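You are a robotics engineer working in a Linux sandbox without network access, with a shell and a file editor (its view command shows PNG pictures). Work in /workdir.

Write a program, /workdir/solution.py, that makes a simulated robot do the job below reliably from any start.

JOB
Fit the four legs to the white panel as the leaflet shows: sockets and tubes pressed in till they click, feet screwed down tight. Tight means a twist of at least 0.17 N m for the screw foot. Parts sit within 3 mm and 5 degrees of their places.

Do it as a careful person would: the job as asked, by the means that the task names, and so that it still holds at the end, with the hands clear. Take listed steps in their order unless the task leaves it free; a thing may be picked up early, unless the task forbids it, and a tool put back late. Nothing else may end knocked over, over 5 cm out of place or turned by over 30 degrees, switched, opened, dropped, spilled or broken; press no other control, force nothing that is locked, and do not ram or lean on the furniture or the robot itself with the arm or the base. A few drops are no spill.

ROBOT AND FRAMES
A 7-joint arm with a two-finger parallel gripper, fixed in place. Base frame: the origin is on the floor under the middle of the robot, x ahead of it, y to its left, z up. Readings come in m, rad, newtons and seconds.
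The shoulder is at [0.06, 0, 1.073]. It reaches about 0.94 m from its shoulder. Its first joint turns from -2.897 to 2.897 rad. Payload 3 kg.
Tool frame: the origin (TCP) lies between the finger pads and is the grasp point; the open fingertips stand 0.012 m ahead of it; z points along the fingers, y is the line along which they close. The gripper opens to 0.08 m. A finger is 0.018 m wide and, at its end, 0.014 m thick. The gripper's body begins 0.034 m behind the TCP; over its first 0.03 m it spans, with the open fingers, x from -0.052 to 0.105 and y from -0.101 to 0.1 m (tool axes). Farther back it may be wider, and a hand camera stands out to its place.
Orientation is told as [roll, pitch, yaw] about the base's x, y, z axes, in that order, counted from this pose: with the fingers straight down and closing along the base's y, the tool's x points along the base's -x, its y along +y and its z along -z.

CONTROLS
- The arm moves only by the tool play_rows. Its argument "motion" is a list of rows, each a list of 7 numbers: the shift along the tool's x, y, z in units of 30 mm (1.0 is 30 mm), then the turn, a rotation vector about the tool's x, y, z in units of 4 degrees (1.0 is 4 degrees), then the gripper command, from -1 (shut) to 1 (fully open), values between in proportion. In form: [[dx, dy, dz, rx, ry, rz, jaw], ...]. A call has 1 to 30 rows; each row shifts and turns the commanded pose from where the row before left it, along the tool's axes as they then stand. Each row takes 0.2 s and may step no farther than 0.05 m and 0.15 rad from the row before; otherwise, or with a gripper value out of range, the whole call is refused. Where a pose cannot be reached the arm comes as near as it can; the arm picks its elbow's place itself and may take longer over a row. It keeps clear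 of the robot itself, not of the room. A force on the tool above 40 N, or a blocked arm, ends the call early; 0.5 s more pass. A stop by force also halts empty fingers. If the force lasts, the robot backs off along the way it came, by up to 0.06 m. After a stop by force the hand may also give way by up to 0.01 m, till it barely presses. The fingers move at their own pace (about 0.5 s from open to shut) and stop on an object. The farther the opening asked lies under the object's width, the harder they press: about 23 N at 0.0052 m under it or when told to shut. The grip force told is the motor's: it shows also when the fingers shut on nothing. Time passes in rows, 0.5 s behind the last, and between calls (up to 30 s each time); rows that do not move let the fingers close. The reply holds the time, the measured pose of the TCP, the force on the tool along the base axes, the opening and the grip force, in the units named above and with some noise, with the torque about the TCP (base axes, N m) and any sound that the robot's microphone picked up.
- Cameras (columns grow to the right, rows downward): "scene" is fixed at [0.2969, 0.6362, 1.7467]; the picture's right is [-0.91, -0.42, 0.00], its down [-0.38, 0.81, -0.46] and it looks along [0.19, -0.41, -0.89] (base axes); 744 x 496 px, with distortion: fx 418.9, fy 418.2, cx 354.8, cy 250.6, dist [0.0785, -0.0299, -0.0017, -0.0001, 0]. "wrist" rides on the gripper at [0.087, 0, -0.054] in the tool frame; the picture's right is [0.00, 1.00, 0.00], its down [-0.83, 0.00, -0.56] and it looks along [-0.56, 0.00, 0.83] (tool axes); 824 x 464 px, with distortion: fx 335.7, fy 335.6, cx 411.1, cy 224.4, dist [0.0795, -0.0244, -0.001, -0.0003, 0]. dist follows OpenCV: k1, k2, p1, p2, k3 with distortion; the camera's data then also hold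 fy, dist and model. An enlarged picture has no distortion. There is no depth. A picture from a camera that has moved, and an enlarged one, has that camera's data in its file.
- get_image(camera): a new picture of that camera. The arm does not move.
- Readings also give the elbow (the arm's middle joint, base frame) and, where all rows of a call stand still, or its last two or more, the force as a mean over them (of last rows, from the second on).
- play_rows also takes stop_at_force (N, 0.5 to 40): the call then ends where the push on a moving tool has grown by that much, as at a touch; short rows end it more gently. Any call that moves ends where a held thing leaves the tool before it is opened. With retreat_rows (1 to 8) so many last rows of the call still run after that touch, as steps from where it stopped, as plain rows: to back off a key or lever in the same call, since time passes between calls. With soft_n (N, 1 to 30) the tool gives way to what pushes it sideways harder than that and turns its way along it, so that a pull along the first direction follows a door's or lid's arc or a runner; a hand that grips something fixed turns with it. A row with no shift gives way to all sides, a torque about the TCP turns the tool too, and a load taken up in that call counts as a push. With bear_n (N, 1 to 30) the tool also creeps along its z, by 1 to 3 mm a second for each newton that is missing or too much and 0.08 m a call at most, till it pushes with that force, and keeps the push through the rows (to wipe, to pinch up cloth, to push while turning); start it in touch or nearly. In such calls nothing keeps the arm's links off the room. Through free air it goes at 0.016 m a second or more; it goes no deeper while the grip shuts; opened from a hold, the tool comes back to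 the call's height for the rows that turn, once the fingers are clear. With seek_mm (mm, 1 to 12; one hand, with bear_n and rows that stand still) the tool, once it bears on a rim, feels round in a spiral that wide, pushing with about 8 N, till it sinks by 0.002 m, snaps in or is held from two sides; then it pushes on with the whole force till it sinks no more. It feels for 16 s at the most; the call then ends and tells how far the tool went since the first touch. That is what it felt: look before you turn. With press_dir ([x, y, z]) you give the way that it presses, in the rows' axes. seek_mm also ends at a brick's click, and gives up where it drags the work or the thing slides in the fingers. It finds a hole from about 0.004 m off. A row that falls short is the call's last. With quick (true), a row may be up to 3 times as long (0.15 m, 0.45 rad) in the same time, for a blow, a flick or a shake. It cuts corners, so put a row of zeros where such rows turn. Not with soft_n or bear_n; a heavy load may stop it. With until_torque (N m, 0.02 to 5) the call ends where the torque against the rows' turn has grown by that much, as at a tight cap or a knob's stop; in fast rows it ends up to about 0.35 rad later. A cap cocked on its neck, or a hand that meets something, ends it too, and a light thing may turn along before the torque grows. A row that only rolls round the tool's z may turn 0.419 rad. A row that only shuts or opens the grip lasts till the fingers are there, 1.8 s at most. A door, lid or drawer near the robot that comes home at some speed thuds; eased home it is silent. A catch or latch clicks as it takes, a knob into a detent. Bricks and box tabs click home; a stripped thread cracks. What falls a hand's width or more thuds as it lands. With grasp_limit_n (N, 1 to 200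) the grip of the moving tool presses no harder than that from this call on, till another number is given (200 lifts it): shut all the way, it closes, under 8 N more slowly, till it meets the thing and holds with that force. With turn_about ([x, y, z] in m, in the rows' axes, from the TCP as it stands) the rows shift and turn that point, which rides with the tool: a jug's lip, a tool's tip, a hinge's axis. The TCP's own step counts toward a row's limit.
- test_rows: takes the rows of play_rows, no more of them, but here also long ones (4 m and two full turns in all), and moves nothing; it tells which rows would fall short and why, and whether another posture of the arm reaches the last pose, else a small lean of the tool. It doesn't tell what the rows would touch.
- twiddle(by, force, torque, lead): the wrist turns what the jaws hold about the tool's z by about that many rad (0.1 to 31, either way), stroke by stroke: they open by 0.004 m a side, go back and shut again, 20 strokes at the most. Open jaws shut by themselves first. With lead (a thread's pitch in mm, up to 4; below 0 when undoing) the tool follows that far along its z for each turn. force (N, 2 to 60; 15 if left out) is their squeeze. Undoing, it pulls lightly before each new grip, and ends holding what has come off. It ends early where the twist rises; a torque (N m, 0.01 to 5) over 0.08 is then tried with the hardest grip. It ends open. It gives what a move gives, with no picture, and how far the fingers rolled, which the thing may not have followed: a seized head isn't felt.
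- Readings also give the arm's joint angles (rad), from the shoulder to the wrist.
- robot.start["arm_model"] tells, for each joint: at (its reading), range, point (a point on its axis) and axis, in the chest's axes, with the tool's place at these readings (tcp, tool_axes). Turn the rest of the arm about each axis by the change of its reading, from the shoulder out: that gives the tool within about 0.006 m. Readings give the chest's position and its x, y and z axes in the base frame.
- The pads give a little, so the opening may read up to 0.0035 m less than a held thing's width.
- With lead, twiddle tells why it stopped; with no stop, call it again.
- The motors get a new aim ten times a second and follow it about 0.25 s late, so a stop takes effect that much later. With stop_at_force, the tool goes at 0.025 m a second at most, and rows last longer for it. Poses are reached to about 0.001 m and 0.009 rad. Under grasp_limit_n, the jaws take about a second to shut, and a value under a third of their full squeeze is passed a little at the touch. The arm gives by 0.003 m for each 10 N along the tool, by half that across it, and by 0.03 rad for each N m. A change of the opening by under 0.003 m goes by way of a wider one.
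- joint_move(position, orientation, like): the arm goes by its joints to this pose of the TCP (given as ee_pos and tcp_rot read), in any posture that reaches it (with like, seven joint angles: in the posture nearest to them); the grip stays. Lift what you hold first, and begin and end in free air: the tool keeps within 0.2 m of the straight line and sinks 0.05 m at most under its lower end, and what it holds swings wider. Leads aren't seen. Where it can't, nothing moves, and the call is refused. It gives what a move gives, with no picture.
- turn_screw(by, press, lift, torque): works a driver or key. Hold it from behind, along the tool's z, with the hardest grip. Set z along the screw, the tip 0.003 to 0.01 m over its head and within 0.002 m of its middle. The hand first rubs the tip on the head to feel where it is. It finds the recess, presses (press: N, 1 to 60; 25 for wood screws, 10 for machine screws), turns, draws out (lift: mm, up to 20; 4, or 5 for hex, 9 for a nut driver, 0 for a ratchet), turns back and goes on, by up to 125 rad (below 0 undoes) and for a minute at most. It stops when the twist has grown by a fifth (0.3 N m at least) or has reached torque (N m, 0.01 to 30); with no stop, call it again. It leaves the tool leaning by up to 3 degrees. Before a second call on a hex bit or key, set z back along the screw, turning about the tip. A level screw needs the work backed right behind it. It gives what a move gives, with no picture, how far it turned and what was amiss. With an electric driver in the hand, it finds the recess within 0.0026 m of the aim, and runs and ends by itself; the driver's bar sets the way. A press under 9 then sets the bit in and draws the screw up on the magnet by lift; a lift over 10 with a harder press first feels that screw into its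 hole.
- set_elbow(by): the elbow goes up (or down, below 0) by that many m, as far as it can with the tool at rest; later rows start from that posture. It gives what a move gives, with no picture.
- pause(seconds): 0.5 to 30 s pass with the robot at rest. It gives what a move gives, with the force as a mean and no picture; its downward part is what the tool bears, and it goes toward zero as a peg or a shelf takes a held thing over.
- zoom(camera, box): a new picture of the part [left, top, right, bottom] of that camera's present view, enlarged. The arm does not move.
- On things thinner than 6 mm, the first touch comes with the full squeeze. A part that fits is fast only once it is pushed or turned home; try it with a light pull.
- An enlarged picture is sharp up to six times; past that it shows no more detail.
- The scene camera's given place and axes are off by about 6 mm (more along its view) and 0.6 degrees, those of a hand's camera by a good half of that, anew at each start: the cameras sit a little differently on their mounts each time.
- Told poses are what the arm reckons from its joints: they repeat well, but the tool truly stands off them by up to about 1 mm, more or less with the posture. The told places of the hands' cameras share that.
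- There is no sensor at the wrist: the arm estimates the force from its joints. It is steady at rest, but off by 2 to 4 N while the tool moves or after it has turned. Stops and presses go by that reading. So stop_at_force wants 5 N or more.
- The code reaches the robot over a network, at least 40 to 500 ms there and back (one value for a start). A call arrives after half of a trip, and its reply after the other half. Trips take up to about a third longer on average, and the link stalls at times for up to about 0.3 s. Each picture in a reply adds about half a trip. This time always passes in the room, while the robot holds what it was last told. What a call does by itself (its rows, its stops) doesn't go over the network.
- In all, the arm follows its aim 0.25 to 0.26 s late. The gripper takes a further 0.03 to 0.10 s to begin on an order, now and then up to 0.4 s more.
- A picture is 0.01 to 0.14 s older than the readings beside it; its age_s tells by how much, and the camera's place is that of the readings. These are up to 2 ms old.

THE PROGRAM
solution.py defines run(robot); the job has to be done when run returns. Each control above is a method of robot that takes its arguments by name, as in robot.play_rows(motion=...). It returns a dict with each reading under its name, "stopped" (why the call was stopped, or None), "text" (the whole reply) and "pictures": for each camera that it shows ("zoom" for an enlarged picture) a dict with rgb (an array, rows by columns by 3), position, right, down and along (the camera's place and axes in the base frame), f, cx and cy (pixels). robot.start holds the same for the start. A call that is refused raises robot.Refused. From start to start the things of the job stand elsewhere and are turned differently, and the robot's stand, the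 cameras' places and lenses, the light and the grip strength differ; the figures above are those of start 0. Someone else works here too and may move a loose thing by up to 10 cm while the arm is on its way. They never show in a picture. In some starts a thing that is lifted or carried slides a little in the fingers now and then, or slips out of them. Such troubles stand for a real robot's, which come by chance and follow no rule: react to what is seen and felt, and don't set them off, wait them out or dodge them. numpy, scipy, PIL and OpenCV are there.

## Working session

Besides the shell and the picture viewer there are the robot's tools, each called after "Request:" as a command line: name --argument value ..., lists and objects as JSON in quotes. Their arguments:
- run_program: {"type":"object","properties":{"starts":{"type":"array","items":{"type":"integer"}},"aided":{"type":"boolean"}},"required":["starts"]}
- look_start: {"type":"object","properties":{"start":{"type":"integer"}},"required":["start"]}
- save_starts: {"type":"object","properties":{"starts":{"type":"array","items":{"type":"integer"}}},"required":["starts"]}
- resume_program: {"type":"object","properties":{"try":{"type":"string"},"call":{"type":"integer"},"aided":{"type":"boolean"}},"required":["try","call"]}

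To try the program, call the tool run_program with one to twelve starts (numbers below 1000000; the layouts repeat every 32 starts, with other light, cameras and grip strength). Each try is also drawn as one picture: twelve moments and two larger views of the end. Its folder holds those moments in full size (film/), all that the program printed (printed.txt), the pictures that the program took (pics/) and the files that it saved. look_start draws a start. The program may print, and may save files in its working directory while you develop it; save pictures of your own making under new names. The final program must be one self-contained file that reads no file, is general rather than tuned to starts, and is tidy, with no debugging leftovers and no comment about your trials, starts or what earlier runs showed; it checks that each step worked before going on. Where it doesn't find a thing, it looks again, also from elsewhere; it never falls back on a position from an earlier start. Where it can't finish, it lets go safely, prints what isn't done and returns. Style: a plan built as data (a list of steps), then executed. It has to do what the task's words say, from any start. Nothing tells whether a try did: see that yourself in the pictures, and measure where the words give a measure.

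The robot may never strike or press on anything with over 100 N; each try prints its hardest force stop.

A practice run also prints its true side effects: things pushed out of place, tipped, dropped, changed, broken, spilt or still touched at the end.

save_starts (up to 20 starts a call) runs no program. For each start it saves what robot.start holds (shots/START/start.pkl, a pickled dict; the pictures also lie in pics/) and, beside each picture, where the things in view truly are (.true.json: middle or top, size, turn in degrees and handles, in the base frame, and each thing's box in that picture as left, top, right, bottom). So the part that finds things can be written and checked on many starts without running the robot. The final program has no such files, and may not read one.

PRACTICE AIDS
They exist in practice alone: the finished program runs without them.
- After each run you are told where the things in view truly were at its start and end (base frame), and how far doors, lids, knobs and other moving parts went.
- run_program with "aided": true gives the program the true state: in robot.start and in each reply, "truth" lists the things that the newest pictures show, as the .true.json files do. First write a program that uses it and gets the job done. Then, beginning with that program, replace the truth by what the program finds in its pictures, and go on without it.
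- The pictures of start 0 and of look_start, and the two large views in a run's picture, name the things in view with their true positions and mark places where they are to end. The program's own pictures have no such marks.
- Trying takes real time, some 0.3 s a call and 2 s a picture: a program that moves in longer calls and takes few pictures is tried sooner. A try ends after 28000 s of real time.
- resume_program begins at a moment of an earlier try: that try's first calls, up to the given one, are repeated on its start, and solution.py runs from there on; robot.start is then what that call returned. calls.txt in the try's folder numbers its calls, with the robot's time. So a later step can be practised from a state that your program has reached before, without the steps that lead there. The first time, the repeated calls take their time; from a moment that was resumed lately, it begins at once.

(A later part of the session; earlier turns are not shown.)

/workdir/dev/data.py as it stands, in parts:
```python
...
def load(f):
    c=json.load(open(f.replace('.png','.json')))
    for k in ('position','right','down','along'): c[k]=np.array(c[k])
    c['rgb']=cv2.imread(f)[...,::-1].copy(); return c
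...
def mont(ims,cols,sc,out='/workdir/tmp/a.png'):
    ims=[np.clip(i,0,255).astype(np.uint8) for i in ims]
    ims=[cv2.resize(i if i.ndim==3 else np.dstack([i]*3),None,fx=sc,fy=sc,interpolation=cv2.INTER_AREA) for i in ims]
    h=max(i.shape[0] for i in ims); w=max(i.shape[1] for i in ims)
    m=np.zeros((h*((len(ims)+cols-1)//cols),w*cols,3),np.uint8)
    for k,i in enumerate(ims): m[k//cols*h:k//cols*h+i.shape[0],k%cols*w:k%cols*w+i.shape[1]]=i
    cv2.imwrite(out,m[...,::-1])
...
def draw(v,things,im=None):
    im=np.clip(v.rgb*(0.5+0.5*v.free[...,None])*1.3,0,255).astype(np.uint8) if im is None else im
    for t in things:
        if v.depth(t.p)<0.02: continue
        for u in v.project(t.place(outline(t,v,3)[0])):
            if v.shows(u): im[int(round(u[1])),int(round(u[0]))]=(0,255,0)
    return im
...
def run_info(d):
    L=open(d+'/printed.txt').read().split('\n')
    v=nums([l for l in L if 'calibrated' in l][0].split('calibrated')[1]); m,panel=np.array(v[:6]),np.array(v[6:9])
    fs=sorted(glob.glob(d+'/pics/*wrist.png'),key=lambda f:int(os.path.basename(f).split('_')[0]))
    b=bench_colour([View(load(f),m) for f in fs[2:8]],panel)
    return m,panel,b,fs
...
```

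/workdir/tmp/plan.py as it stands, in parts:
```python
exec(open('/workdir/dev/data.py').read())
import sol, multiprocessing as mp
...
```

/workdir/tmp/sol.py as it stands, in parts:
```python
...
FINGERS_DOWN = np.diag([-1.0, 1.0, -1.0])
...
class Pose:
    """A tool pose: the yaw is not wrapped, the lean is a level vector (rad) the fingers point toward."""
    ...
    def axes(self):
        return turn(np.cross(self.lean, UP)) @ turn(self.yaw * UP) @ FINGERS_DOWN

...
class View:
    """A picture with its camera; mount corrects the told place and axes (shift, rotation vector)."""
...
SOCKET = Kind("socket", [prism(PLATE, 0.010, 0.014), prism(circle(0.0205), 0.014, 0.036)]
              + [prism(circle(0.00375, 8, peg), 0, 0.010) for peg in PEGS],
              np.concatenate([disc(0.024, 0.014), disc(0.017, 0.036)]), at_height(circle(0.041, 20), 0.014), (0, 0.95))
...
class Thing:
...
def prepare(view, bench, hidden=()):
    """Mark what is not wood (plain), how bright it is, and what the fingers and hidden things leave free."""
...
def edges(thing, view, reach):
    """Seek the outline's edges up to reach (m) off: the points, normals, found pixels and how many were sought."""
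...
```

```bash
cd /workdir && sed -n 1,420p src/e_job.py
```

```text
# ------------------------------------------------------------------ the job

GRIPS = {SOCKET: ((0.029, 0.0407), (0.011, 0.054)),         # height and width: from its top, from its underside
         TUBE: ((0.086, 0.0266), (0.010, 0.032)),
         FOOT: ((0.027, 0.048), (0.004, 0.041))}
SEAT_HEIGHT = {SOCKET: -0.010, TUBE: 0.005, FOOT: 0.077}    # of the part's underside over the panel
MOUTH_HEIGHT = {SOCKET: 0.0, TUBE: 0.026, FOOT: 0.093}      # where it first meets its counterpart
SEEN_TOO_FAR = {SOCKET: 0.0006, TUBE: 0.0003, FOOT: 0.0}    # by this much the camera misplaces a held part
SPIN_RANGE = (-1.85, 3.4)                                   # of the hand's yaw against the arm's bearing
PITCH = 0.003
THREAD = 6 * np.pi
STROKE = 4.6
TIGHT = 0.4                                                 # N m as read: 0.17, and the reading's error on top
ATTEMPTS = 6


def yaws_at(p, yaw, period):
    """All yaws a whole number of periods from the given one that the wrist can take at that place."""
    low, high = bearing(p) + np.array(SPIN_RANGE)
    return np.arange(low + (yaw - low) % period, high, period)


@dataclass
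class Option:
    """One way to do something: the poses that it needs, the fingers' opening there and what speaks against it."""
    cost: float
    way: list
    opening: float


@dataclass(eq=False)
class Leg:
    p: np.ndarray
    parts: dict = field(default_factory=dict)
    turned: float = 0.0
    tight: bool = False

    def lead_left(self, by=0.0):
        """How far the foot has yet to go down its thread, after turning by that much more."""
        return PITCH * max(0.0, THREAD - self.turned - by) / (2 * np.pi)

    def seat(self, kind):
        return self.p + (SEAT_HEIGHT[kind] + (kind is FOOT) * self.lead_left()) * UP


def grasps(part):
    """Ways to take a part, however it lies; the nearer to its top the hand comes from, the better."""
    for spin, slant in itertools.product(np.arange(24) * np.pi / 12, np.arange(-31, 32) / 10):
        askew = abs(wrap(spin, np.pi / 2)) if part.kind is SOCKET else 0
        axes = part.axes @ Pose(part.p, spin, slant * heading(spin)).axes
        if axes[2, 2] > -0.55 or abs(axes[2, 1]) > 0.25 or (askew > 0.01 and abs(slant) > 1):
            continue
        height, width = GRIPS[part.kind][int(abs(slant) > 1.75)]
        if part.kind is not FOOT:
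            height += max(0.0, 0.013 * (np.cos(slant) - 1) + 0.009 * abs(np.sin(slant)))
        p = part.place(height * UP)
        pose = pose_from(p, axes, bearing(p) + np.mean(SPIN_RANGE))
        if SPIN_RANGE[0] < pose.yaw - bearing(p) < SPIN_RANGE[1]:
            cost = (2 * abs(slant) + 50 * max(0, stretch(pose) - 0.695) + 0.3 * askew + 2 * abs(axes[2, 1])
                    + 0.08 * abs(pose.yaw - bearing(p)))
            yield Option(cost, [pose, pose.shifted(0.08 * UP)], width + 0.016)


class Job:
    def __init__(self, robot):
        self.robot = robot
        self.arm = Arm(robot)
        self.mount = np.zeros(6)
        self.panel = self.bench = self.leaflet = self.bare = None
        self.legs, self.loose = [], []
        self.held = None        # the part in the fingers, in the tool's frame
        self.sweeps = 0

    def fitted(self):
        return [part for leg in self.legs for part in leg.parts.values()]

    def things(self, without=()):
        return [thing for thing in self.loose + self.fitted() + [self.leaflet] if thing not in without]

    def missing(self):
        return [kind for kind in PARTS if sum(thing.kind is kind for thing in self.things()) < len(self.legs)]

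    def room(self, without=()):
        return Room(self.panel, self.things(without))

    def in_place(self, kind, leg):
        return Thing(kind, leg.seat(kind), turn(self.panel[2] * UP))

    # -------------------------------------------------------------- moving

    def check_hold(self):
        if self.held and self.arm.width < 0.015:
            kind, self.held = self.held.kind, None
            raise Failure(f"the {kind.name} slipped out of the fingers")

    def go(self, *goals, **options):
        stopped = self.arm.move(*goals, **options)
        self.check_hold()
        if stopped:
            raise Failure(f"the arm stopped on its way ({stopped})")

    def travel(self, goal):
        opening = self.arm.width if self.held else max(self.arm.width, self.arm.opening)
        self.go(*self.room().route(self.arm.aim, goal, opening, self.held), step=0.035 if self.held else 0.045)
        self.arm.settle(goal)
        self.go(goal, rest=2)

    def feel(self, goal, force, step=0.005):
        """Go slowly toward the goal; tells whether something was touched."""
        stopped = self.arm.move(goal, step=step, stop_at_force=force)
        self.check_hold()
        return bool(stopped)

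    def choose(self, options, without=()):
        """The best of the options that the arm reaches and has room for, or None."""
        room, best = self.room(without), None
        for option in sorted(options, key=lambda option: option.cost):
            if best and option.cost >= best.cost:
                break
            gap = room.way_gap(option.way, option.opening, enough=0.003)
            cost = option.cost + 150 * max(0, 0.015 - gap)
            if gap > 0.003 and not (best and cost >= best.cost):
                postures = [self.arm.posture(pose) for pose in option.way]
                if all(posture is not None for posture in postures):
                    cost += 3 * max(0, 0.4 - min(posture[5] for posture in postures))    # a straight wrist is clumsy
                    best = best if best and best.cost <= cost else replace(option, cost=cost)
        return best

    def let_go(self):
        self.held = None
        self.arm.grip(max(self.arm.opening, self.arm.width + 0.014 * (self.arm.opening == 0)))
        self.go(within_reach(self.arm.aim.shifted(0.04 * UP)), step=0.01)

    def stand_clear(self):
        ahead = bearing(self.panel)
        self.travel(Pose(at_height(SHOULDER + 0.48 * heading(ahead), 1.0), ahead))
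        self.arm.grip(0.08)

    # -------------------------------------------------------------- looking

    def look(self):
        view = View(self.arm.listen(self.robot.get_image(camera="wrist"))["pictures"]["wrist"], self.mount)
        view.hand, view.width = self.arm.measured(), self.arm.width
        DEBUG.setdefault('looks', []).append((self.arm.reply['t'], view.hand.p, view.hand.yaw, view.hand.lean, view.width))  #DBG
        return view

    def look_from_above(self, angle, distance):
        lean = np.interp(distance, [0.5, 0.66], [-0.3, -0.15]) * heading(angle)
        self.go(self.arm.aim.at(max(self.arm.aim.p[2], 1.05)),
                Pose(at_height(SHOULDER + distance * heading(angle), 1.13), angle, lean), rest=2)
        return self.look()

    def sweep(self):
        """Views of the whole bench, each time from somewhat other places."""
        ahead = bearing(self.panel) + (0, 0.12, -0.12)[self.sweeps % 3]
        self.sweeps += 1
        stations = [(0.66, 0.44), (0.5, 0.66), (0, 0.6), (-0.5, 0.66), (-0.66, 0.44), (0, 0.44)]
        return [self.look_from_above(ahead + angle, distance) for angle, distance in stations]

    def survey(self):
        """Find the panel, calibrate the hand's camera on its holes, and find the leaflet and the parts."""
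        self.arm.grip(0.08)
        for angle in np.radians([0, -35, 35, -70, 70]):
            panel = find_panel([self.look_from_above(angle, 0.5)])
            if panel is not None:
                break
        else:
            raise Failure("the panel was not found")
        self.panel = panel
        views, close = self.sweep(), []
        for k, spin in ((2, 0.4), (1, 1.9), (3, -0.4), (0, -1.4)):
            self.go(Pose(panel_points(panel, LEG_PLACES[k] * [0.7, 1]) + 0.13 * UP, panel[2] + spin), rest=3)
            close.append(self.look())
        mount, panel, miss = calibrate(views + close, panel)
        log('calibrated', mount, panel, miss)  #DBG
        if miss > 0.6:
            raise Failure("the holes do not fit the panel's pattern")
        self.mount, self.panel, self.bench = mount, panel, bench_colour(views, panel)
        self.legs = [Leg(p) for p in panel_points(panel, LEG_PLACES)]
        self.take_stock(views, disturbed=False)

    def places(self, pitch):
        """Places all over the bench and the panel, but for those under and behind the leaflet."""
        places = panel_points(self.panel, grid([0.05, 0], [0.34, 0.7], pitch))
        places[:, 2] = self.room().floor(places)
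        local = (places - self.leaflet.p) @ self.leaflet.axes
        return places[(local[:, 0] < SHEET[0, 0] - 0.01) | (abs(local[:, 1]) > SHEET[1, 1] + 0.01)]

    def take_stock(self, views, disturbed=True):
        """Find the loose parts; whatever is new or lies oddly gets a closer look."""
        leaflet = find_leaflet([prepare(view, self.bench, self.fitted()) for view in views], self.panel)
        if leaflet is None:
            raise Failure("the leaflet, which the hand must keep clear of, was not found")
        self.leaflet = leaflet
        places = self.places(0.005)
        self.bare = bare_places(views, self.places(0.04))
        standing = find_standing(views, places[places[:, 2] == TABLE_Z])
        self.loose = [part for part in standing if not disturbed or any(
            old.kind is part.kind and old.tilt < 0.01 and apart(old.p, part.p) < 0.004 for old in self.loose)]
        log('stock', self.leaflet.p, len(self.bare), [(t.kind.name[0], *t.p[:2].round(3).tolist(), round(float(t.score), 2), int(t in self.loose)) for t in standing])  #DBG
        if self.missing():
            strays = find_strays([prepare(view, self.bench, self.things()) for view in views], places, self.panel)
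            seats = [leg.seat(kind) for leg in self.legs for kind in PARTS[len(leg.parts):][:1] if kind in self.missing()]
            log('  strays', strays)  #DBG
            for place in [part.p for part in standing] + strays + seats:
                if self.missing() and all(apart(place, part.middle) > 0.03 for part in self.loose):
                    self.inspect(place)

    def inspect(self, place):
        """Look at a place from several sides, and note the missing part that lies there, if any."""
        views, options = [], []
        for yaw, height in itertools.product(yaws_at(place, 0, np.pi / 8), (0.13, 0.16, 0.2, 0.25)):
            pose = Pose(place + height * (UP - 0.55 * heading(yaw)), yaw)
            options.append(Option(8 * height + 0.05 * abs(yaw - bearing(place)), [pose], 0.08))
        while len(views) < 3 and (option := self.choose(options)):
            self.travel(option.way[0])
            views.append(prepare(self.look(), self.bench, self.things()))
            options = [other for other in options if abs(wrap(other.way[0].yaw - option.way[0].yaw)) > 1.3]
        if not views:
            return
        part, support = identify(self.missing(), at_height(place, self.room().floor(place)), views)
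        log('  inspect', place, len(views), part.kind.name, part.middle, np.degrees(part.tilt), support)  #DBG
        leg = min(self.legs, key=lambda leg: apart(leg.p, place))
        for kind in PARTS[len(leg.parts):][:1]:
            if kind in self.missing() and apart(leg.p, place) < 0.03:
                if fit(self.in_place(kind, leg), views, 0.01 * ON_BENCH, (0.0015,))[1] > max(0.6, support - 0.05):
                    leg.parts[kind] = self.in_place(kind, leg)
                    return
        if support > 0.55:
            self.loose.append(part)

    def all_in_place(self, view):
        """Whether the view shows no bare bench where a loose thing should be."""
        for thing in self.loose + [self.leaflet]:
            pixels = view.project(thing.place(thing.kind.within))
            pixels = pixels[visible(view, pixels)]
            if len(pixels) > 8 and sample(view.plain, pixels).mean() < 0.6:
                log('missing', thing.kind.name, thing.p)  #DBG
                return False
        return True

    def look_again(self):
        self.stand_clear()
        self.take_stock(self.sweep())

    # -------------------------------------------------------------- picking up

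    def pick(self, kind):
        """Take the part of that kind that is easiest to take; one that lies on the panel goes first."""
        arm = self.arm
        ways = [(self.choose(grasps(part), [part]), part) for part in self.loose if part.kind is kind]
        ways = [(option, part) for option, part in ways if option]
        if not ways:
            raise Failure(f"no {kind.name} was found within reach")
        option, part = min(ways, key=lambda way: (-self.room().floor(way[1].middle), way[0].cost))
        pose, above = option.way
        log('pick', kind.name, part.p, 'tilt', part.tilt, 'yaw', pose.yaw, 'lean', pose.lean, 'cost', option.cost, 'stretch', stretch(pose))  #DBG
        arm.opening = option.opening
        self.travel(above)
        for height in (0.028, 0):
            view = prepare(self.look(), self.bench)
            undisturbed = self.all_in_place(view)
            seen, support = fit(part, [prepare(view, self.bench, self.things([part]))])
            log('  seen', (seen.p - part.p) * 1000, support)  #DBG
            if support < 0.4 or not undisturbed:
                raise Failure("the parts are no longer where they were")
            pose = pose.shifted(seen.place((pose.p - part.p) @ part.axes) - pose.p)
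            part.p, part.axes = seen.p, seen.axes
            if self.feel(pose.shifted(height * UP), 8):
                self.loose.remove(part)
                raise Failure(f"the hand met something on its way down to a {kind.name}")
        arm.grip(0, rows=3)
        self.loose.remove(part)
        log('  width', arm.width)  #DBG
        if abs(arm.width + 0.016 - option.opening) > 0.004:
            raise Failure(f"the fingers did not close on the {kind.name}")
        hand = arm.measured()
        axes = hand.axes.T @ part.axes
        squared = turn(np.cross(axes[:, 2], axes[:, 2] * [1, 0, 1]))
        self.held = Thing(kind, (part.p - hand.p) @ hand.axes * [1, 0, 1], squared @ axes)
        self.go(pose.shifted(0.04 * UP), step=0.01)

    def slant(self):
        """The lean of the hand at which the held part would be upright."""
        return np.arctan2(-self.held.axes[0, 2], -self.held.axes[2, 2])

    def set_down(self):
        """Put the held part on a bare, handy piece of the bench, as nearly upright as the hand allows."""
        lean, options = np.clip(self.slant(), *((-0.95, 1.15) if self.held.p @ self.held.p > 0.004 else (-0.52, 0.95))), []
        for place in self.bare[abs(apart(self.bare, SHOULDER) - 0.56) < 0.19]:
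            for yaw in yaws_at(place, bearing(place), np.pi / 4):
                pose = Pose(place, yaw, lean * heading(yaw))
                part = resting(self.held.kind, place, pose.axes @ self.held.axes)
                pose.p = part.p - pose.axes @ self.held.p
                crowded = sum(max(0, 0.16 - apart(thing.middle, place)) for thing in self.things())
                cost = (apart(place, self.arm.p) + 10 * crowded + abs(apart(place, SHOULDER) - 0.53)
                        + 0.05 * abs(yaw - self.arm.aim.yaw) + 0.3 * max(0, pose.lean @ heading(bearing(place))))
                options.append(Option(cost, [pose, pose.shifted(0.06 * UP)], self.arm.width + 0.016))
        option = self.choose(options)
        if option is None:
            raise Failure(f"there is no room to put the {self.held.kind.name} down")
        pose, above = option.way
        log('set down', pose.p, 'yaw', pose.yaw, 'lean', lean, 'slant', self.slant(), 'cost', option.cost)  #DBG
        self.travel(above)
        touched = self.feel(pose.shifted(0.012 * UP), 6) or self.feel(pose.shifted(-0.004 * UP), 6, step=0.0015)
        log('  touched', touched, (self.arm.p - pose.p) * 1000)  #DBG
        self.let_go()

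    def fetch(self, kind):
        """Get a part into the fingers, held from its top; one that cannot be taken so is stood up first."""
        for _ in range(5):
            if not self.held:
                self.pick(kind)
            if abs(self.slant()) < 0.45:
                return
            self.set_down()
            self.look_again()
        raise Failure(f"the {kind.name} could not be stood up")

    # -------------------------------------------------------------- fitting

    def holding_pose(self, p, yaw):
        """The tool pose near that yaw that holds the part upright at p; a socket also square with the panel."""
        upright = pose_from(p, self.held.axes.T, yaw)
        spin = yaw - upright.yaw
        if self.held.kind is SOCKET:
            spin -= wrap(spin - self.panel[2], np.pi / 2)
        axes = turn(spin * UP) @ upright.axes
        return pose_from(p - axes @ (self.held.p + [SEEN_TOO_FAR[self.held.kind], 0, 0]), axes, yaw)

    def viewing_pose(self, leg):
        """Where the camera shows the held part with its place in front of it, and there is room to go on."""
        kind, options = self.held.kind, []
        for yaw in yaws_at(leg.p, self.panel[2], np.pi / 8):
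            pose = self.holding_pose(leg.seat(kind), yaw)
            above = self.holding_pose(leg.p + (MOUTH_HEIGHT[kind] + 0.025) * UP, yaw)
            spin = pose.yaw - bearing(leg.p)
            if SPIN_RANGE[0] < spin < SPIN_RANGE[1]:
                inward = heading(pose.yaw) @ (at_height(self.panel, PANEL_Z) - leg.p)
                options.append(Option(0.15 * abs(spin) - 4 * inward,
                                      [pose, above, above.shifted(0.04 * heading(pose.yaw))], self.arm.width + 0.016))
        option = self.choose(options, leg.parts.values())
        if option is None:
            raise Failure("there is no room for the hand at the leg")
        return option.way[-1]

    def see_leg(self, leg, view):
        """Measure anew where the leg is, for the panel has some play in its jig."""
        if SOCKET in leg.parts:
            socket = leg.parts[SOCKET]
            seen, support = fit(self.in_place(SOCKET, leg), [prepare(view, self.bench, self.things([socket]))],
                                0.1 * ON_BENCH[:2], (0.003, 0.0015, 0.001))
            log('  socket', (seen.p - leg.p)[:2] * 1000, support)  #DBG
            if support > 0.3:
                leg.p = at_height(seen.p, PANEL_Z)
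        elif len(spots := dark_spots(view)):
            holes = leg.p + at_height(PEGS, 0) @ turn(self.panel[2] * UP).T
            offsets = (view.on_plane(spots, PANEL_Z) - holes[:, None]).reshape(-1, 3)
            offsets = offsets[apart(offsets, [0, 0]) < 0.004]
            log('  holes', len(offsets), offsets[:, :2].sum(axis=0) / max(len(offsets), 1) * 1000)  #DBG
            if len(offsets) >= 2:
                leg.p = leg.p + offsets.mean(axis=0)

    def see_held(self, view):
        """Measure how the part sits in the fingers, where it may have slid."""
        hand, kind = view.hand, self.held.kind
        views = [prepare(view, self.bench, self.things([self.leaflet]))]
        part = Thing(kind, hand.p + hand.axes @ self.held.p, hand.axes @ self.held.axes)
        x, y, z = hand.axes.T
        none = np.zeros(3)
        freedom = np.array([np.r_[0.002 * x, none], np.r_[0.0001 * y, none], np.r_[none, 0.05 * part.axes[:, 2]],
                            np.r_[0.002 * z, none], np.r_[none, 0.003 * x], np.r_[none, 0.06 * y]])
        seen, support = fit(part, views, freedom[:4], (0.002, 0.0015, 0.001), hand.p)
        for slide in (0, 0.007):
            slid = fit(replace(part, p=part.p + slide * z), views, freedom, (0.006, 0.003, 0.0015, 0.001), hand.p)
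            if slid[1] > support + 0.1:
                seen, support = slid
                log('  slid')  #DBG
        seen = Thing(kind, (seen.p - hand.p) @ hand.axes, hand.axes.T @ seen.axes)
        log('  in hand', seen.p * 1000, (seen.p - self.held.p) * 1000, np.degrees(Rotation.from_matrix(seen.axes @ self.held.axes.T).as_rotvec()), support)  #DBG
        if support < 0.3:
            raise Failure(f"it was not seen how the {kind.name} sits in the fingers")
        self.held = seen

    def underside(self):
        hand = self.arm.measured()
        return hand.p + hand.axes @ self.held.p

    def insert(self, kind, leg, short_by, forces):
        """Fetch a part and lower it into its place till it is short_by from its seat, with these forces in turn."""
        self.fetch(kind)
        self.travel(self.viewing_pose(leg))
        view = self.look()
        self.see_leg(leg, view)
        self.see_held(view)
        mouth = self.holding_pose(leg.p + MOUTH_HEIGHT[kind] * UP, self.arm.aim.yaw)
        goal = self.holding_pose(leg.seat(kind) + short_by * UP, mouth.yaw)
        inside = PANEL_Z + MOUTH_HEIGHT[kind] - 0.0032
        self.go(mouth.shifted(0.02 * UP), mouth.shifted(0.008 * UP), step=0.01, rest=1)
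        log('  over', (self.underside() - leg.p) * 1000, 'yaw', mouth.yaw, mouth.lean)  #DBG
        for force in forces:
            self.feel(self.arm.aim.at(goal.p[2]), force, step=0.0015)
            log('  in', (self.underside() - leg.p) * 1000, 'left', self.underside()[2] - leg.seat(kind)[2], self.clicks())  #DBG
            if self.underside()[2] < leg.seat(kind)[2] + max(short_by, 0) + 0.0015:
                break
        if self.underside()[2] > inside:
            self.see_held(self.look())
        if self.underside()[2] > inside:
            self.go(self.arm.aim.shifted(0.02 * UP), step=0.005)
            raise Failure(f"the {kind.name} did not go in")
        leg.parts[kind] = self.in_place(kind, leg)
        self.let_go()

    def clicks(self):
        """How many joints have clicked home and not come apart since."""
        return self.arm.sounds.count("snap") - self.arm.sounds.count("pop")

    def press(self, touch, force):
```

```bash
cd /workdir && sed -n 420,900p src/e_job.py
```

```text
    def press(self, touch, force):
        """Press along the fingers, from just short of the pose of first touch, till it clicks."""
        along, clicks = touch.axes[:, 2], self.clicks()
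        self.feel(touch.shifted(-0.003 * along), 8)
        self.go(self.arm.aim, rest=2)
        idle, first = self.arm.force, (self.arm.aim.p - touch.p) @ along + 0.002
        for depth in np.arange(first, 0.008, 0.001):
            self.go(touch.shifted(depth * along), rest=2)
            if self.clicks() > clicks or (idle - self.arm.force) @ along > force:
                break
        log('  press', round(depth * 1000), (self.arm.p - touch.p) * 1000, self.arm.force - idle, self.clicks() - clicks)  #DBG
        self.go(touch.shifted(-0.035 * along), step=0.01)

    def press_top(self, leg, force):
        """Press the leg straight down: on the socket's rim, the tube's flange or the foot."""
        opening, height = {1: (0.031, 0.039), 2: (0.031, 0.091), 3: (0.02, 0.122 + leg.lead_left())}[len(leg.parts)]
        option = self.choose([Option(0.1 * abs(yaw - self.arm.aim.yaw), [Pose(leg.p + height * UP, yaw)], opening)
                              for yaw in yaws_at(leg.p, self.arm.aim.yaw, np.pi / 8)], leg.parts.values())
        if option:
            self.arm.opening = opening
            self.travel(option.way[0].shifted(0.03 * UP))
            self.press(option.way[0], force)

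    def press_corner(self, leg, force, choice):
        """Press the socket home with one fingertip on a corner of its plate, the handiest being choice 0."""
        corners = []
        for angle in self.panel[2] + np.pi / 4 + np.arange(4) * np.pi / 2:
            options = []
            for yaw, tilt, side in itertools.product(yaws_at(leg.p, angle, 2 * np.pi), (0.3, 0.45), (1, -1)):
                pose = Pose(leg.p + 0.004 * UP - 0.032 * heading(angle), yaw, tilt * heading(angle))
                pose = pose.shifted(-pose.axes @ [0, side * 0.047, 0.014])
                options.append(Option(abs(stretch(pose) - 0.5), [pose, pose.shifted(-0.15 * pose.axes[:, 2])], 0.08))
            corners.append(self.choose(options, [leg.parts[SOCKET]]))
        corners = sorted(filter(None, corners), key=lambda option: option.cost)
        log('corner', [round(option.cost, 2) for option in corners])  #DBG
        if corners:
            touch, back = corners[choice % len(corners)].way
            self.arm.opening = 0.08
            self.travel(back)
            self.press(touch, force)
            self.go(back, step=0.02)

    def secure(self, leg):
        """Press on this leg, and failing that on the others, till every socket and tube has clicked."""
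        joints = sum(part.kind is not FOOT for part in self.fitted())
        others = [other for other in self.legs if other.parts and other is not leg]
        for one, choice in [(leg, 0), (leg, 1)] + [(other, 0) for other in others] + [(leg, 2), (leg, 3)]:
            if self.clicks() < joints:
                self.press_top(one, 8 + 4 * choice)
            if self.clicks() < joints:
                self.press_corner(one, 10, choice)
        if self.clicks() < joints:
            raise Failure("a socket or tube did not click")

    def fit_socket(self, number):
        leg = self.legs[number]
        if SOCKET not in leg.parts:
            self.insert(SOCKET, leg, -0.004, (8, 10, 14))
        self.secure(leg)

    def fit_tube(self, number):
        leg = self.legs[number]
        if TUBE not in leg.parts:
            self.insert(TUBE, leg, 0.005, (7, 7))
        self.secure(leg)

    def put_foot(self, number):
        leg = self.legs[number]
        if FOOT not in leg.parts:
            self.insert(FOOT, leg, 0.002, (6,))
        self.secure(leg)

    # -------------------------------------------------------------- screwing

    def on_foot(self, leg, by=0.0):
        """The pose that grips the foot, that far into a stroke; it sinks a little faster than the thread."""
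        height = SEAT_HEIGHT[FOOT] + GRIPS[FOOT][0][0] + leg.lead_left(by) - 0.0007 * by / STROKE
        return Pose(leg.p + height * UP, bearing(leg.p) + 3.0 - by)

    def take_foot(self, leg, squeeze):
        self.go(self.on_foot(leg), spin=0.14)
        self.arm.grip(0, squeeze, rows=5)
        log('  take', (self.arm.p - leg.p) * 1000, self.arm.force, self.arm.width, np.array(self.arm.reply['joint angles']))  #DBG
        if abs(self.arm.width - GRIPS[FOOT][0][1]) > 0.004:
            raise Failure("the fingers did not close on the foot")

    def run_down(self, leg):
        """One stroke with a light grip."""
        self.take_foot(leg, 4)
        try:
            self.go(self.on_foot(leg, STROKE))
        finally:
            leg.turned += self.on_foot(leg).yaw - self.arm.aim.yaw
        log('  stroke', leg.turned, (self.arm.p - leg.p) * 1000, self.arm.force, self.arm.reply['moment'][2], self.clicks())  #DBG
        self.arm.grip(0.064)

    def tighten(self, leg):
        """One stroke in small steps, till the foot stops; tells whether it took well over the twist asked for."""
        self.take_foot(leg, 14)
        twists = [0.0]
        for by in np.arange(0.06, STROKE, 0.06):
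            self.go(self.on_foot(leg, by), spin=0.03)
            twists.append(self.arm.reply["moment"][2])
            if twists[-1] > 2 * TIGHT or (min(twists[-2:]) > TIGHT and leg.turned + by > THREAD + 0.25):
                break
        leg.turned += by
        self.arm.grip(0.064)
        log('  tighten', leg.turned, twists[-16:], self.arm.reply["moment"][2], self.clicks())  #DBG
        return twists[-1] > TIGHT and twists[-1] - self.arm.reply["moment"][2] > 0.2

    def screw_foot(self, number):
        leg = self.legs[number]
        if not leg.tight:
            self.arm.opening = 0.064
            self.travel(self.on_foot(leg).shifted(0.05 * UP))
            if self.feel(self.on_foot(leg), 8):
                raise Failure("the hand met something on its way down to the foot")
            while leg.lead_left(STROKE) > 0:
                self.run_down(leg)
            leg.tight = self.tighten(leg) or self.tighten(leg)
            leg.parts[FOOT] = self.in_place(FOOT, leg)
            self.let_go()
        if not leg.tight:
            raise Failure("the foot did not come tight")
        self.secure(leg)

    # -------------------------------------------------------------- ending

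    def check_legs(self):
        """See that all four feet stand at their places, and leave the hand clear of the work."""
        self.stand_clear()
        views = self.sweep()
        for number, leg in enumerate(self.legs, 1):
            foot = leg.parts[FOOT]
            others = self.things(leg.parts.values())
            seen, support = fit(foot, [prepare(view, self.bench, others) for view in views], ANY_WAY[:3])
            log('  foot', (seen.p - foot.p) * 1000, support)  #DBG

    def recover(self, attempt):
        """Make ready for another attempt: a part that will not go in is put down, and the bench is looked over."""
        if self.leaflet is None or (self.held and attempt % 2):
            return
        if self.held:
            self.set_down()
        else:
            self.let_go()
        self.look_again()

    def give_up(self):
        """Leave the hand empty and clear of the work."""
        if self.leaflet is not None:
            if self.held:
                self.set_down()
            self.let_go()
            self.stand_clear()


PLAN = ([("find the panel and the parts", Job.survey)]
        + [(f"press in socket {k + 1}", Job.fit_socket, k) for k in (1, 2, 0, 3)]
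        + [(f"press in tube {k + 1}", Job.fit_tube, k) for k in (0, 3, 1, 2)]
        + [(f"put on foot {k + 1}", Job.put_foot, k) for k in (0, 3, 1, 2)]
        + [(f"screw down foot {k + 1}", Job.screw_foot, k) for k in (2, 1, 0, 3)]
        + [("check the legs", Job.check_legs)])


def carry_out(job, name, action, *arguments):
    """Do one step of the plan, if need be several times; tells whether it worked."""
    for attempt in range(ATTEMPTS):
        try:
            log('==', name)  #DBG
            if attempt:
                job.recover(attempt)
            action(job, *arguments)
            return True
        except (Failure, job.robot.Refused) as trouble:
            print(f"{name}: {trouble}")
            log_truth(job)  #DBG
    return False


def run(robot):
    job = Job(robot)
    DEBUG['job'] = job  #DBG
    for done, step in enumerate(PLAN):
        if not carry_out(job, *step):
            carry_out(job, "let go", Job.give_up)
            print("Not done:", "; ".join(name for name, *_ in PLAN[done:]))
            break
    else:
        print("All four legs are fitted.")
    log_end(job)  #DBG
```

```bash
cd /workdir && cat tmp/sum.sh tmp/show.sh tmp/ed.py dev/data.py; bash tmp/sum.sh 076; ls runs | tail -20; df -h . | tail -1; nproc
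```

```text
for d in /workdir/runs/$1_start*; do echo "-- $(basename $d) pops=$(grep SOUNDS $d/printed.txt | grep -o pop | wc -l) other=$(grep SOUNDS $d/printed.txt | sed -E 's/.*SOUNDS//; s/ (snap|pop)//g') corners=$(grep -c " corner " $d/printed.txt) setdown=$(grep -c " set down " $d/printed.txt) inspect=$(grep -c " inspect " $d/printed.txt) slid=$(grep -c " slid" $d/printed.txt)"; grep -E "^[a-zNA]" $d/printed.txt | sed -E 's/the commanded pose now.*//' | cut -c1-150 | uniq -c; done
# show.sh run_start from to
sed -E 's/the commanded pose now.*//; s/np.float64//g' /workdir/runs/$1/printed.txt | grep -v "^ *$" | awk -v a=$2 -v b=$3 '{if ($1+0>0) t=$1+0; if (t>=a && t<=b) print}' | grep -vE "${4:-TRUTH|stock}" | cut -c1-${5:-190}
def sub(path, old, new, count=1):
    s=open(path).read(); assert old in s,(path,old); open(path,'w').write(s.replace(old,new,count))
def cut(path, start, end=None, new=''):
    s=open(path).read(); i=s.index(start); j=len(s) if end is None else s.index(end,i); open(path,'w').write(s[:i]+new+s[j:])
A,B,C,D,J=['/workdir/src/'+n+'.py' for n in ('a_base','b_see','c_arm','d_room','e_job')]
import sys,glob,time,pickle,json,os
import numpy as np, cv2
np.set_printoptions(precision=4,suppress=True,linewidth=170)
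def load(f):
    c=json.load(open(f.replace('.png','.json')))
    for k in ('position','right','down','along'): c[k]=np.array(c[k])
    c['rgb']=cv2.imread(f)[...,::-1].copy(); return c
src=''.join(open(f).read() for f in sorted(glob.glob('/workdir/src/[a-m]_*.py')))
open('/workdir/tmp/sol.py','w').write(src); sys.path.insert(0,'/workdir/tmp')
from sol import *
def start(n,run='027'):
    d=f'/workdir/runs/{run}_start{n}'
    T,log=pickle.load(open(d+'/data.pkl','rb'))
    V=[View(load(f)) for f in sorted(glob.glob(d+'/pics/*wrist.png'))][-13:]
    Z=[View(load(f)) for f in sorted(glob.glob(d+'/pics/*zoom.png'))]
    if not os.path.exists(d+'/cal.pkl'): pickle.dump(calibrate(V[:10],find_panel(V[:1])),open(d+'/cal.pkl','wb'))
    m,panel,_=pickle.load(open(d+'/cal.pkl','rb'))
    for v in V+Z: v.set_mount(m)
    return T,V,Z,panel,m
def mont(ims,cols,sc,out='/workdir/tmp/a.png'):
    ims=[np.clip(i,0,255).astype(np.uint8) for i in ims]
    ims=[cv2.resize(i if i.ndim==3 else np.dstack([i]*3),None,fx=sc,fy=sc,interpolation=cv2.INTER_AREA) for i in ims]
    h=max(i.shape[0] for i in ims); w=max(i.shape[1] for i in ims)
    m=np.zeros((h*((len(ims)+cols-1)//cols),w*cols,3),np.uint8)
    for k,i in enumerate(ims): m[k//cols*h:k//cols*h+i.shape[0],k%cols*w:k%cols*w+i.shape[1]]=i
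    cv2.imwrite(out,m[...,::-1])
def hand_of(v):
    c=v.picture; A=np.stack([c['right'],c['down'],c['along']],1)
    R=A@np.array([[0,1,0],[-0.8286,0,-0.5598],[-0.5598,0,0.8286]])
    return pose_from(c['position']-R@[0.087,0,-0.054],R,0)
def ready(n,run='027'):
    T,V,Z,panel,m=start(n,run); b=bench_colour(V[:6],panel)
    for v in V+Z: v.hand=hand_of(v); v.width=0.08; v.bench=b; prepare(v,b)
    return T,V,Z,panel,m
def draw(v,things,im=None):
    im=np.clip(v.rgb*(0.5+0.5*v.free[...,None])*1.3,0,255).astype(np.uint8) if im is None else im
    for t in things:
        if v.depth(t.p)<0.02: continue
        for u in v.project(t.place(outline(t,v,3)[0])):
            if v.shows(u): im[int(round(u[1])),int(round(u[0]))]=(0,255,0)
    return im
import re
def nums(s): return [float(x) for x in re.findall(r'-?\d+\.?\d*(?:e-?\d+)?',s)]
def run_info(d):
    L=open(d+'/printed.txt').read().split('\n')
    v=nums([l for l in L if 'calibrated' in l][0].split('calibrated')[1]); m,panel=np.array(v[:6]),np.array(v[6:9])
    fs=sorted(glob.glob(d+'/pics/*wrist.png'),key=lambda f:int(os.path.basename(f).split('_')[0]))
    b=bench_colour([View(load(f),m) for f in fs[2:8]],panel)
    return m,panel,b,fs
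def rview(f,m,b,w=0.08):
    v=View(load(f),m); v.hand=hand_of(v); v.width=w; return prepare(v,b)
-- 076_start37 pops=0 other= corners=0 setdown=2 inspect=17 slid=0
      2 press in tube 3: the parts are no longer where they were
      4 press in tube 3: no tube was found within reach
      1 Not done: press in tube 3; put on foot 1; put on foot 4; put on foot 2; put on foot 3; screw down foot 3; screw down foot 2; screw down foot 1; screw 
-- 076_start39 pops=4 other= corners=4 setdown=0 inspect=0 slid=1
      1 All four legs are fitted.
-- 076_start41 pops=0 other= thud thud corners=0 setdown=3 inspect=25 slid=4
      1 press in socket 3: the parts are no longer where they were
      4 press in socket 3: the socket did not go in
      1 press in socket 1: the socket slipped out of the fingers
      1 press in tube 2: the tube slipped out of the fingers
      6 press in tube 3: no tube was found within reach
      1 Not done: press in tube 3; put on foot 1; put on foot 4; put on foot 2; put on foot 3; screw down foot 3; screw down foot 2; screw down foot 1; screw 
-- 076_start43 pops=0 other= corners=0 setdown=2 inspect=8 slid=0
      1 press in tube 1: the tube slipped out of the fingers
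      1 press in tube 2: the tube slipped out of the fingers
      1 press in tube 3: the tube slipped out of the fingers
      1 put on foot 3: the foot slipped out of the fingers
      5 put on foot 3: there is no room to put the foot down
      6 let go: there is no room to put the foot down
      1 Not done: put on foot 3; screw down foot 3; screw down foot 2; screw down foot 1; screw down foot 4; check the legs
-- 076_start44 pops=5 other= corners=5 setdown=0 inspect=0 slid=0
      1 press in socket 3: the socket did not go in
      1 All four legs are fitted.
-- 076_start45 pops=4 other= corners=4 setdown=1 inspect=2 slid=0
      1 press in socket 3: the parts are no longer where they were
      1 All four legs are fitted.
-- 076_start48 pops=4 other= corners=4 setdown=2 inspect=4 slid=3
      1 press in socket 3: the socket slipped out of the fingers
      1 put on foot 2: the foot slipped out of the fingers
      1 All four legs are fitted.
-- 076_start51 pops=4 other= corners=4 setdown=0 inspect=2 slid=0
      2 press in socket 1: the socket slipped out of the fingers
      1 All four legs are fitted.
-- 076_start52 pops=4 other= corners=4 setdown=0 inspect=1 slid=0
      1 press in socket 3: the socket slipped out of the fingers
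      1 All four legs are fitted.
-- 076_start55 pops=4 other= corners=4 setdown=1 inspect=1 slid=0
      1 All four legs are fitted.
-- 076_start59 pops=4 other= corners=4 setdown=1 inspect=2 slid=0
      1 press in socket 4: the parts are no longer where they were
      1 All four legs are fitted.
-- 076_start63 pops=6 other= corners=6 setdown=0 inspect=4 slid=2
      1 press in socket 3: the socket slipped out of the fingers
      1 press in socket 1: the parts are no longer where they were
      2 press in tube 4: the tube slipped out of the fingers
      1 All four legs are fitted.
068_start59
069_start35
070_start35
071_start35
072_start35
073_start35
074_start35
075_start35
076_start37
076_start39
076_start41
076_start43
076_start44
076_start45
076_start48
076_start51
076_start52
076_start55
076_start59
076_start63
/dev/vda        252G  3.2G   79G   4% /
2
```

```bash
cd /workdir && bash tmp/show.sh 076_start43 850 2000 'TRUTH' 260 | head -90
```

```text
853.6   width 0.0481
861.9   socket [-0.1278 0.0101] 0.9595
861.9   in hand [-3.1 -0.3 27. ] [-0.913 -0.288 0.564] [-0.092 -0. 0.926] 0.9029
864.9   over [ 0.1 -0. 100.8] yaw -0.7861 [-0.07 0.07 0. ]
867.5   in [-0.5 -0. 88. ] left 0.002049 8
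870.3 == put on foot 2
870.3 pick foot [ 0.428 -0.207 0.74 ] tilt 0 yaw -0.7854 lean [-0.141 0.141 0. ] cost 0.4218 stretch 0.385
878.0   seen [ 1.2 -0.6 0. ] 0.8144
881.4   seen [ 0.243 -0.304 0. ] 0.7862
885.5   width 0.0479
895.8   socket [0.1925 0.0298] 0.9831
895.8   in hand [-5.8 0.8 26.5] [-0.378 0.756 0.25 ] [ 0.152 -0. -0.759] 0.8687
898.8   over [ 0.2 0.1 100.5] yaw 1.963 [ 0.076 -0.183 0. ]
901.4   in [-0.1 0.1 87.5] left 0.001483 8
904.4 == put on foot 3
904.4 pick foot [ 0.831 -0.326 0.74 ] tilt 0 yaw -0.5236 lean [ 0.346 -0.2 0. ] cost 0.8099 stretch 0.6918
912.6   seen [ 1.056 -0.312 0. ] 0.8605
916.1   seen [0.373 0.041 0. ] 0.805
920.2   width 0.0473
put on foot 3: the foot slipped out of the fingers
922.8 == put on foot 3
952.8 stock [0.895 0.055 0.74 ] 164 [('f', 0.769, -0.312, 0.43, 0)]
952.8   strays [array([ 0.77082006, -0.31472722, 0.74 ]), array([0.89463933, 0.7052317 , 0.74 ]), array([0.80551254, 0.70266404, 0.74 ]), array([0.35120908, 0.4948909 , 0.74 ])]
978.4   identify [('foot', 180, 0.72), ('foot', 85, 0.39), ('foot', 85, 0.37), ('foot', 85, 0.35), ('foot', 0, 0.34), ('foot', 179, 0.74)]
978.4   inspect [ 0.769 -0.312 0.74 ] 3 foot [ 0.772 -0.315 0.756] 180 0.7197
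978.4 pick foot [ 0.772 -0.315 0.772] tilt 3.142 yaw -2.184 lean [0.542 0.77 0. ] cost 4.707 stretch 0.6983
990.5   seen [-0.234 -0.201 0. ] 0.64
994.0   seen [-0.353 -0.884 0. ] 0.6774
998.1   width 0.0398
put on foot 3: there is no room to put the foot down
999.7 == put on foot 3
put on foot 3: there is no room to put the foot down
999.7 == put on foot 3
put on foot 3: there is no room to put the foot down
999.7 == put on foot 3
put on foot 3: there is no room to put the foot down
999.7 == put on foot 3
put on foot 3: there is no room to put the foot down
999.7 == let go
let go: there is no room to put the foot down
999.7 == let go
let go: there is no room to put the foot down
999.7 == let go
let go: there is no room to put the foot down
999.7 == let go
let go: there is no room to put the foot down
999.7 == let go
let go: there is no room to put the foot down
999.7 == let go
let go: there is no room to put the foot down
Not done: put on foot 3; screw down foot 3; screw down foot 2; screw down foot 1; screw down foot 4; check the legs
999.7 SOUNDS snap snap snap snap snap snap snap snap
```

```bash
cd /workdir && bash tmp/show.sh 076_start41 0 1100 'TRUTH|stock|identify|inspect|strays' 200 | head -130; tail -n +1 runs/076_start41/calls.txt | sed -n '1,3p'
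```

```text
0.0 == find the panel and the parts
33.7 calibrated [-0.0003 0.0002 0.0047 -0.001 -0.0001 0.0012] [ 0.595 0.099 -0.001] 0.1933
33.7 == press in socket 2
33.7 pick socket [0.556 0.356 0.74 ] tilt 0 yaw 1.491 lean [0. 0. 0.] cost 0.06958 stretch 0.5315
46.2   seen [0.448 0.704 0. ] 0.782
49.2   seen [0.3 2.5 0. ] 0.6034
52.6   width 0.0406
59.1   holes 4 [ 0.4077 -0.3531]
59.1   in hand [ 2. 0. 29.7] [2. 0. 0.4] [ 0. -0. 0.082] 0.9756
61.4   over [-0.4 0.5 7.6] yaw 1.572 [-0. 0. 0.]
65.3   in [ -0.3 1.2 -10.6] left -0.0005555 1
67.9 == press in socket 3
67.9 pick socket [0.676 0.358 0.74 ] tilt 0 yaw 1.433 lean [0. 0. 0.] cost 0.07255 stretch 0.6321
73.2   seen [ 0.948 -0.028 0. ] 0.8571
76.2 missing socket [0.677 0.358 0.74 ]
76.2   seen [ 3.2 -0.8 0. ] 0.005814
press in socket 3: the parts are no longer where they were
76.2 == press in socket 3
125.1 pick socket [0.739 0.367 0.74 ] tilt 1.49e-08 yaw 0.3364 lean [0. 0. 0.] cost 0.01277 stretch 0.6908
133.3   seen [ 0.091 -0.066 0. ] 0.7879
136.3   seen [0.118 0.102 0. ] 0.8674
139.7   width 0.0406
148.9   holes 4 [0.3338 0.6942]
148.9   in hand [-2.7 -0. 31.2] [-2.9 -0. 2.1] [-0.001 0. 0.391] 0.785
151.5   over [-0.2 -0.2 8.2] yaw 3.152 [0.002 0. 0. ]
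153.9   in [-0.2 0.1 -2.4] left 0.007626 1
155.3   in [-0.3 0.2 -2.5] left 0.007526 1
157.0   in [-0.1 0.2 -2.5] left 0.007526 1
157.0   slid
157.0   in hand [-0.2 0.8 29.5] [ 2.5 0.8 -1.7] [-1.2 4.1 -5.4] 0.5586
press in socket 3: the socket did not go in
158.7 == press in socket 3
158.7 set down [0.468 0.4 0.77 ] yaw 3.134 lean 0.06971 slant 0.06971 cost 0.4703
169.7   touched True [-0.192 -0.063 0.725]
219.9 pick socket [0.648 0.442 0.74 ] tilt 0 yaw 0.383 lean [0. 0. 0.] cost 0.02098 stretch 0.6546
229.2   seen [ 0.277 -0.03 0. ] 0.9549
232.1   seen [0.581 0.075 0. ] 0.8659
235.5   width 0.0406
244.8   holes 4 [-0.0487 -0.1097]
244.8   in hand [-2.6 -0.8 31. ] [-2.6 -0.8 2.3] [-0.001 0. -0.269] 0.7757
247.3   over [-0.5 0.7 8.2] yaw 3.132 [-0.002 0. 0. ]
249.8   in [-0.3 0.3 -2.4] left 0.007564 1
251.1   in [-0.3 0.2 -2.4] left 0.007563 1
252.8   in [-0.1 0.2 -2.4] left 0.007563 1
252.8   slid
252.8   in hand [-0.8 0.9 29.3] [ 1.9 1.8 -1.7] [-3.1 2.4 -3.4] 0.4818
press in socket 3: the socket did not go in
254.5 == press in socket 3
258.0   holes 4 [0.062 0.1053]
258.0   in hand [-0.3 0.9 29.6] [ 0.427 -0.047 0.312] [0.035 0.041 0.783] 0.6699
260.4   over [-0.1 -0.4 8.1] yaw 3.085 [-0.042 0.055 0. ]
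262.7   in [ 0.6 -0.6 -1.4] left 0.008612 1
264.3   in [-0.1 -0.8 -2.1] left 0.007926 1
265.9   in [-0.2 -0.9 -2.4] left 0.007626 1
265.9   in hand [-0.2 0.9 29.5] [ 0.139 0.043 -0.113] [-0.022 -0.025 -0.488] 0.5607
press in socket 3: the socket did not go in
267.6 == press in socket 3
267.6 set down [ 0.706 -0.322 0.771] yaw 2.68 lean 0.04479 slant 0.04479 cost 0.5584
278.9   touched True [ 0.7 -0.1 -1.3]
329.5 pick socket [ 0.707 -0.322 0.74 ] tilt 1.49e-08 yaw -0.4531 lean [0. 0. 0.] cost 0.0006763 stretch 0.6415
337.8   seen [ 0.251 -0.148 0. ] 0.9167
340.8   seen [-0.198 -0.029 0. ] 0.8883
344.2   width 0.0406
356.5   holes 4 [ 0.2154 -0.144 ]
356.5   in hand [-3. 0. 31.] [-2.7 0. 2.4] [-0. 0. 0.607] 0.7383
359.0   over [-0.3 0.1 8.1] yaw 3.156 [-0. 0. 0.]
361.4   in [-0.2 0. -2.1] left 0.007943 1
362.8   in [-0.2 -0.1 -2.2] left 0.007843 1
364.4   in [ 0. -0.1 -2.3] left 0.007743 1
364.4   slid
364.4   in hand [-0.7 0.2 29.5] [ 2.3 0.2 -1.5] [-0. 4.9 -5.1] 0.5357
press in socket 3: the socket did not go in
366.1 == press in socket 3
369.5   holes 4 [-0.0758 -0.0145]
369.5   slid
369.5   in hand [-1.4 -1.3 30.1] [-0.7 -1.5 0.6] [ 2.6 -3.4 6.6] 0.7525
371.8   over [-0.3 -0.3 8.2] yaw 3.183 [-0.026 -0.044 0. ]
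374.5   in [-0.7 0.7 -2.9] left 0.007137 1
376.1   in [-0.8 0.8 -3.3] left 0.006732 1
378.3   in [ -1.1 0.8 -10.1] left -7.62e-05 1
392.2   press 2 [ 0.018 -0.256 -0.5 ] [-1.2 -0.6 2.9] 1
393.6 == press in socket 1
393.6 pick socket [0.468 0.399 0.74 ] tilt 1.49e-08 yaw -0.002122 lean [0. 0. 0.] cost 0.06218 stretch 0.4924
401.6   seen [0.034 0.161 0. ] 0.8561
404.6   seen [0.582 0.053 0. ] 0.895
408.0   width 0.0406
press in socket 1: the socket slipped out of the fingers
412.0 == press in socket 1
460.9 pick socket [0.486 0.379 0.74 ] tilt 0 yaw 0.3445 lean [0. 0. 0.] cost 0.03065 stretch 0.4921
469.6   seen [0.008 0.118 0. ] 0.8647
472.6   seen [-0.105 -0.021 0. ] 0.8177
476.1   width 0.0406
485.2   holes 4 [0.8966 0.2261]
485.2   in hand [-1.4 -0.4 29.3] [-1.7 -0.4 0.5] [-0.001 0. 0.431] 0.9098
487.7   over [-0.6 0.2 8. ] yaw 3.154 [0.002 0. 0. ]
491.5   in [ -1.3 0.1 -10.5] left -0.0005353 3
494.1 == press in socket 4
494.1 pick socket [0.692 0.566 0.74 ] tilt 1.49e-08 yaw 0.5234 lean [0.433 0.25 0. ] cost 1.174 stretch 0.692
502.8   seen [1.06 1.14 0. ] 0.8994
505.8   seen [-0.076 -0.006 0. ] 0.7426
509.2   width 0.0405
510.6 set down [0.626 0.479 0.772] yaw -0.8677 lean 0.496 slant 0.496 cost 0.391
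522.7   touched True [-0.026 0.974 0.399]
571.0 pick socket [0.625 0.48 0.74 ] tilt 0 yaw 0.1878 lean [0. 0. 0.] cost 0.04135 stretch 0.6603
580.4   seen [0.371 0.091 0. ] 0.7252
583.4   seen [-0.105 0.18 0. ] 0.9171
586.8   width 0.0406
592.8   holes 4 [0.2337 0.1067]
592.8   in hand [-0.1 0.1 29.4] [-0.316 0.095 0.443] [0.001 0. 0.449] 0.93
595.3   over [ 0.4 -0.1 8. ] yaw 0.006878 [0.002 0. 0. ]
599.0   in [ 0.8 -0.1 -10.5] left -0.0005425 4
601.6 == press in tube 1
601.6 pick tube [ 0.645 -0.165 0.74 ] tilt 0 yaw -0.2618 lean [0. 0. 0.] cost 0.00101 stretch 0.5209
608.0   seen [-0.75 0.178 0. ] 0.5842
611.0   seen [-0.532 0.236 0. ] 0.5548
614.4   width 0.0262
620.7   socket [-0.4597 -0.5891] 0.9773
620.7   in hand [-2.3 -0.6 87.6] [-2.2 -0.6 1.5] [-0. -0. 4.] 0.8226
623.2   over [ 0.2 -0.4 34.2] yaw -1.179 [-0.001 0.002 0. ]
627.0   in [ 0.4 -0.7 9.5] left 0.004489 4
639.9   press 2 [ 0.1 0.2 -1.4] [-0. 0.1 2.6] 1
641.3 == press in tube 4
641.3 pick tube [ 0.827 -0.11 0.74 ] tilt 0 yaw 1.11e-16 lean [0. 0. 0.] cost 0.01142 stretch 0.6883
646.8   seen [-0.013 0.368 0. ] 0.6176
649.8   seen [-0.467 -0.21 0. ] 0.5592
653.2   width 0.0262
659.7   socket [ 0.2002 -0.3574] 0.9748
659.7   in hand [-2.5 -0.3 87.1] [-2.3 -0.3 1.1] [-0. 0. 3.3] 0.916
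662.3   over [ 0.4 -0.4 33.8] yaw -0.7863 [-0.001 0.001 0. ]
666.1   in [ 0.4 -0.2 10.2] left 0.005214 5
1 1.0 s play_rows
2 4.2 s play_rows
3 4.3 s get_image
```

```bash
cd /workdir && bash tmp/show.sh 076_start41 666 1100 'TRUTH|stock|identify|inspect|strays' 200 | head -12; cat >> dev/data.py <<'EOF'
def looks(d):
    d='/workdir/runs/'+d if not d.startswith('/') else d
    m,panel,b,fs=run_info(d); L=pickle.load(open(d+'/looks.pkl','rb'))
    def get(t):
        k=int(np.argmin([abs(l[0]-t) for l in L])); v=View(load(fs[k+1]),m); v.hand=Pose(L[k][1],L[k][2],L[k][3]); v.width=L[k][4]; v.t=L[k][0]; return prepare(v,b)
    return get,panel,b,[l[0] for l in L]
EOF
cat > tmp/t10.py <<'EOF'
exec(open('/workdir/dev/data.py').read())
get,panel,b,ts=looks('076_start41')
ims=[]
for t in (59.1,148.9,244.8,485.2):
    v=get(t); h=v.hand
    part=Thing(SOCKET,h.p+h.axes@[0.0,0,0.029],h.axes@FINGERS_DOWN)
    im=draw(v,[part])
    pts,nor,pix,n=edges(part,v,0.002)
    for u in pix: im[int(round(u[1])),int(round(u[0]))]=(255,0,0)
    ims.append(im[100:420,230:590])
mont(ims,2,2)
EOF
python tmp/t10.py
```

```text
666.1   in [ 0.4 -0.2 10.2] left 0.005214 5
679.2   press 2 [ 0.1 0.1 -1.6] [-0.9 0.3 2.3] 1
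680.6 == press in tube 2
680.6 pick tube [ 0.42 -0.001 0.74 ] tilt 0 yaw 1.11e-16 lean [-0.1 0. 0. ] cost 0.2003 stretch 0.2943
685.8   seen [-0.832 0.435 0. ] 0.7473
688.8   seen [0.407 0.059 0. ] 0.688
692.2   width 0.0264
press in tube 2: the tube slipped out of the fingers
693.6 == press in tube 2
805.5 pick tube [ 0.873 -0.236 0.74 ] tilt 0 yaw -0.2618 lean [ 0.386 -0.104 0. ] cost 0.8017 stretch 0.6903
813.3   seen [-0.312 0.144 0. ] 0.7372
816.2   seen [-1.3 0.3 0. ] 0.485
```

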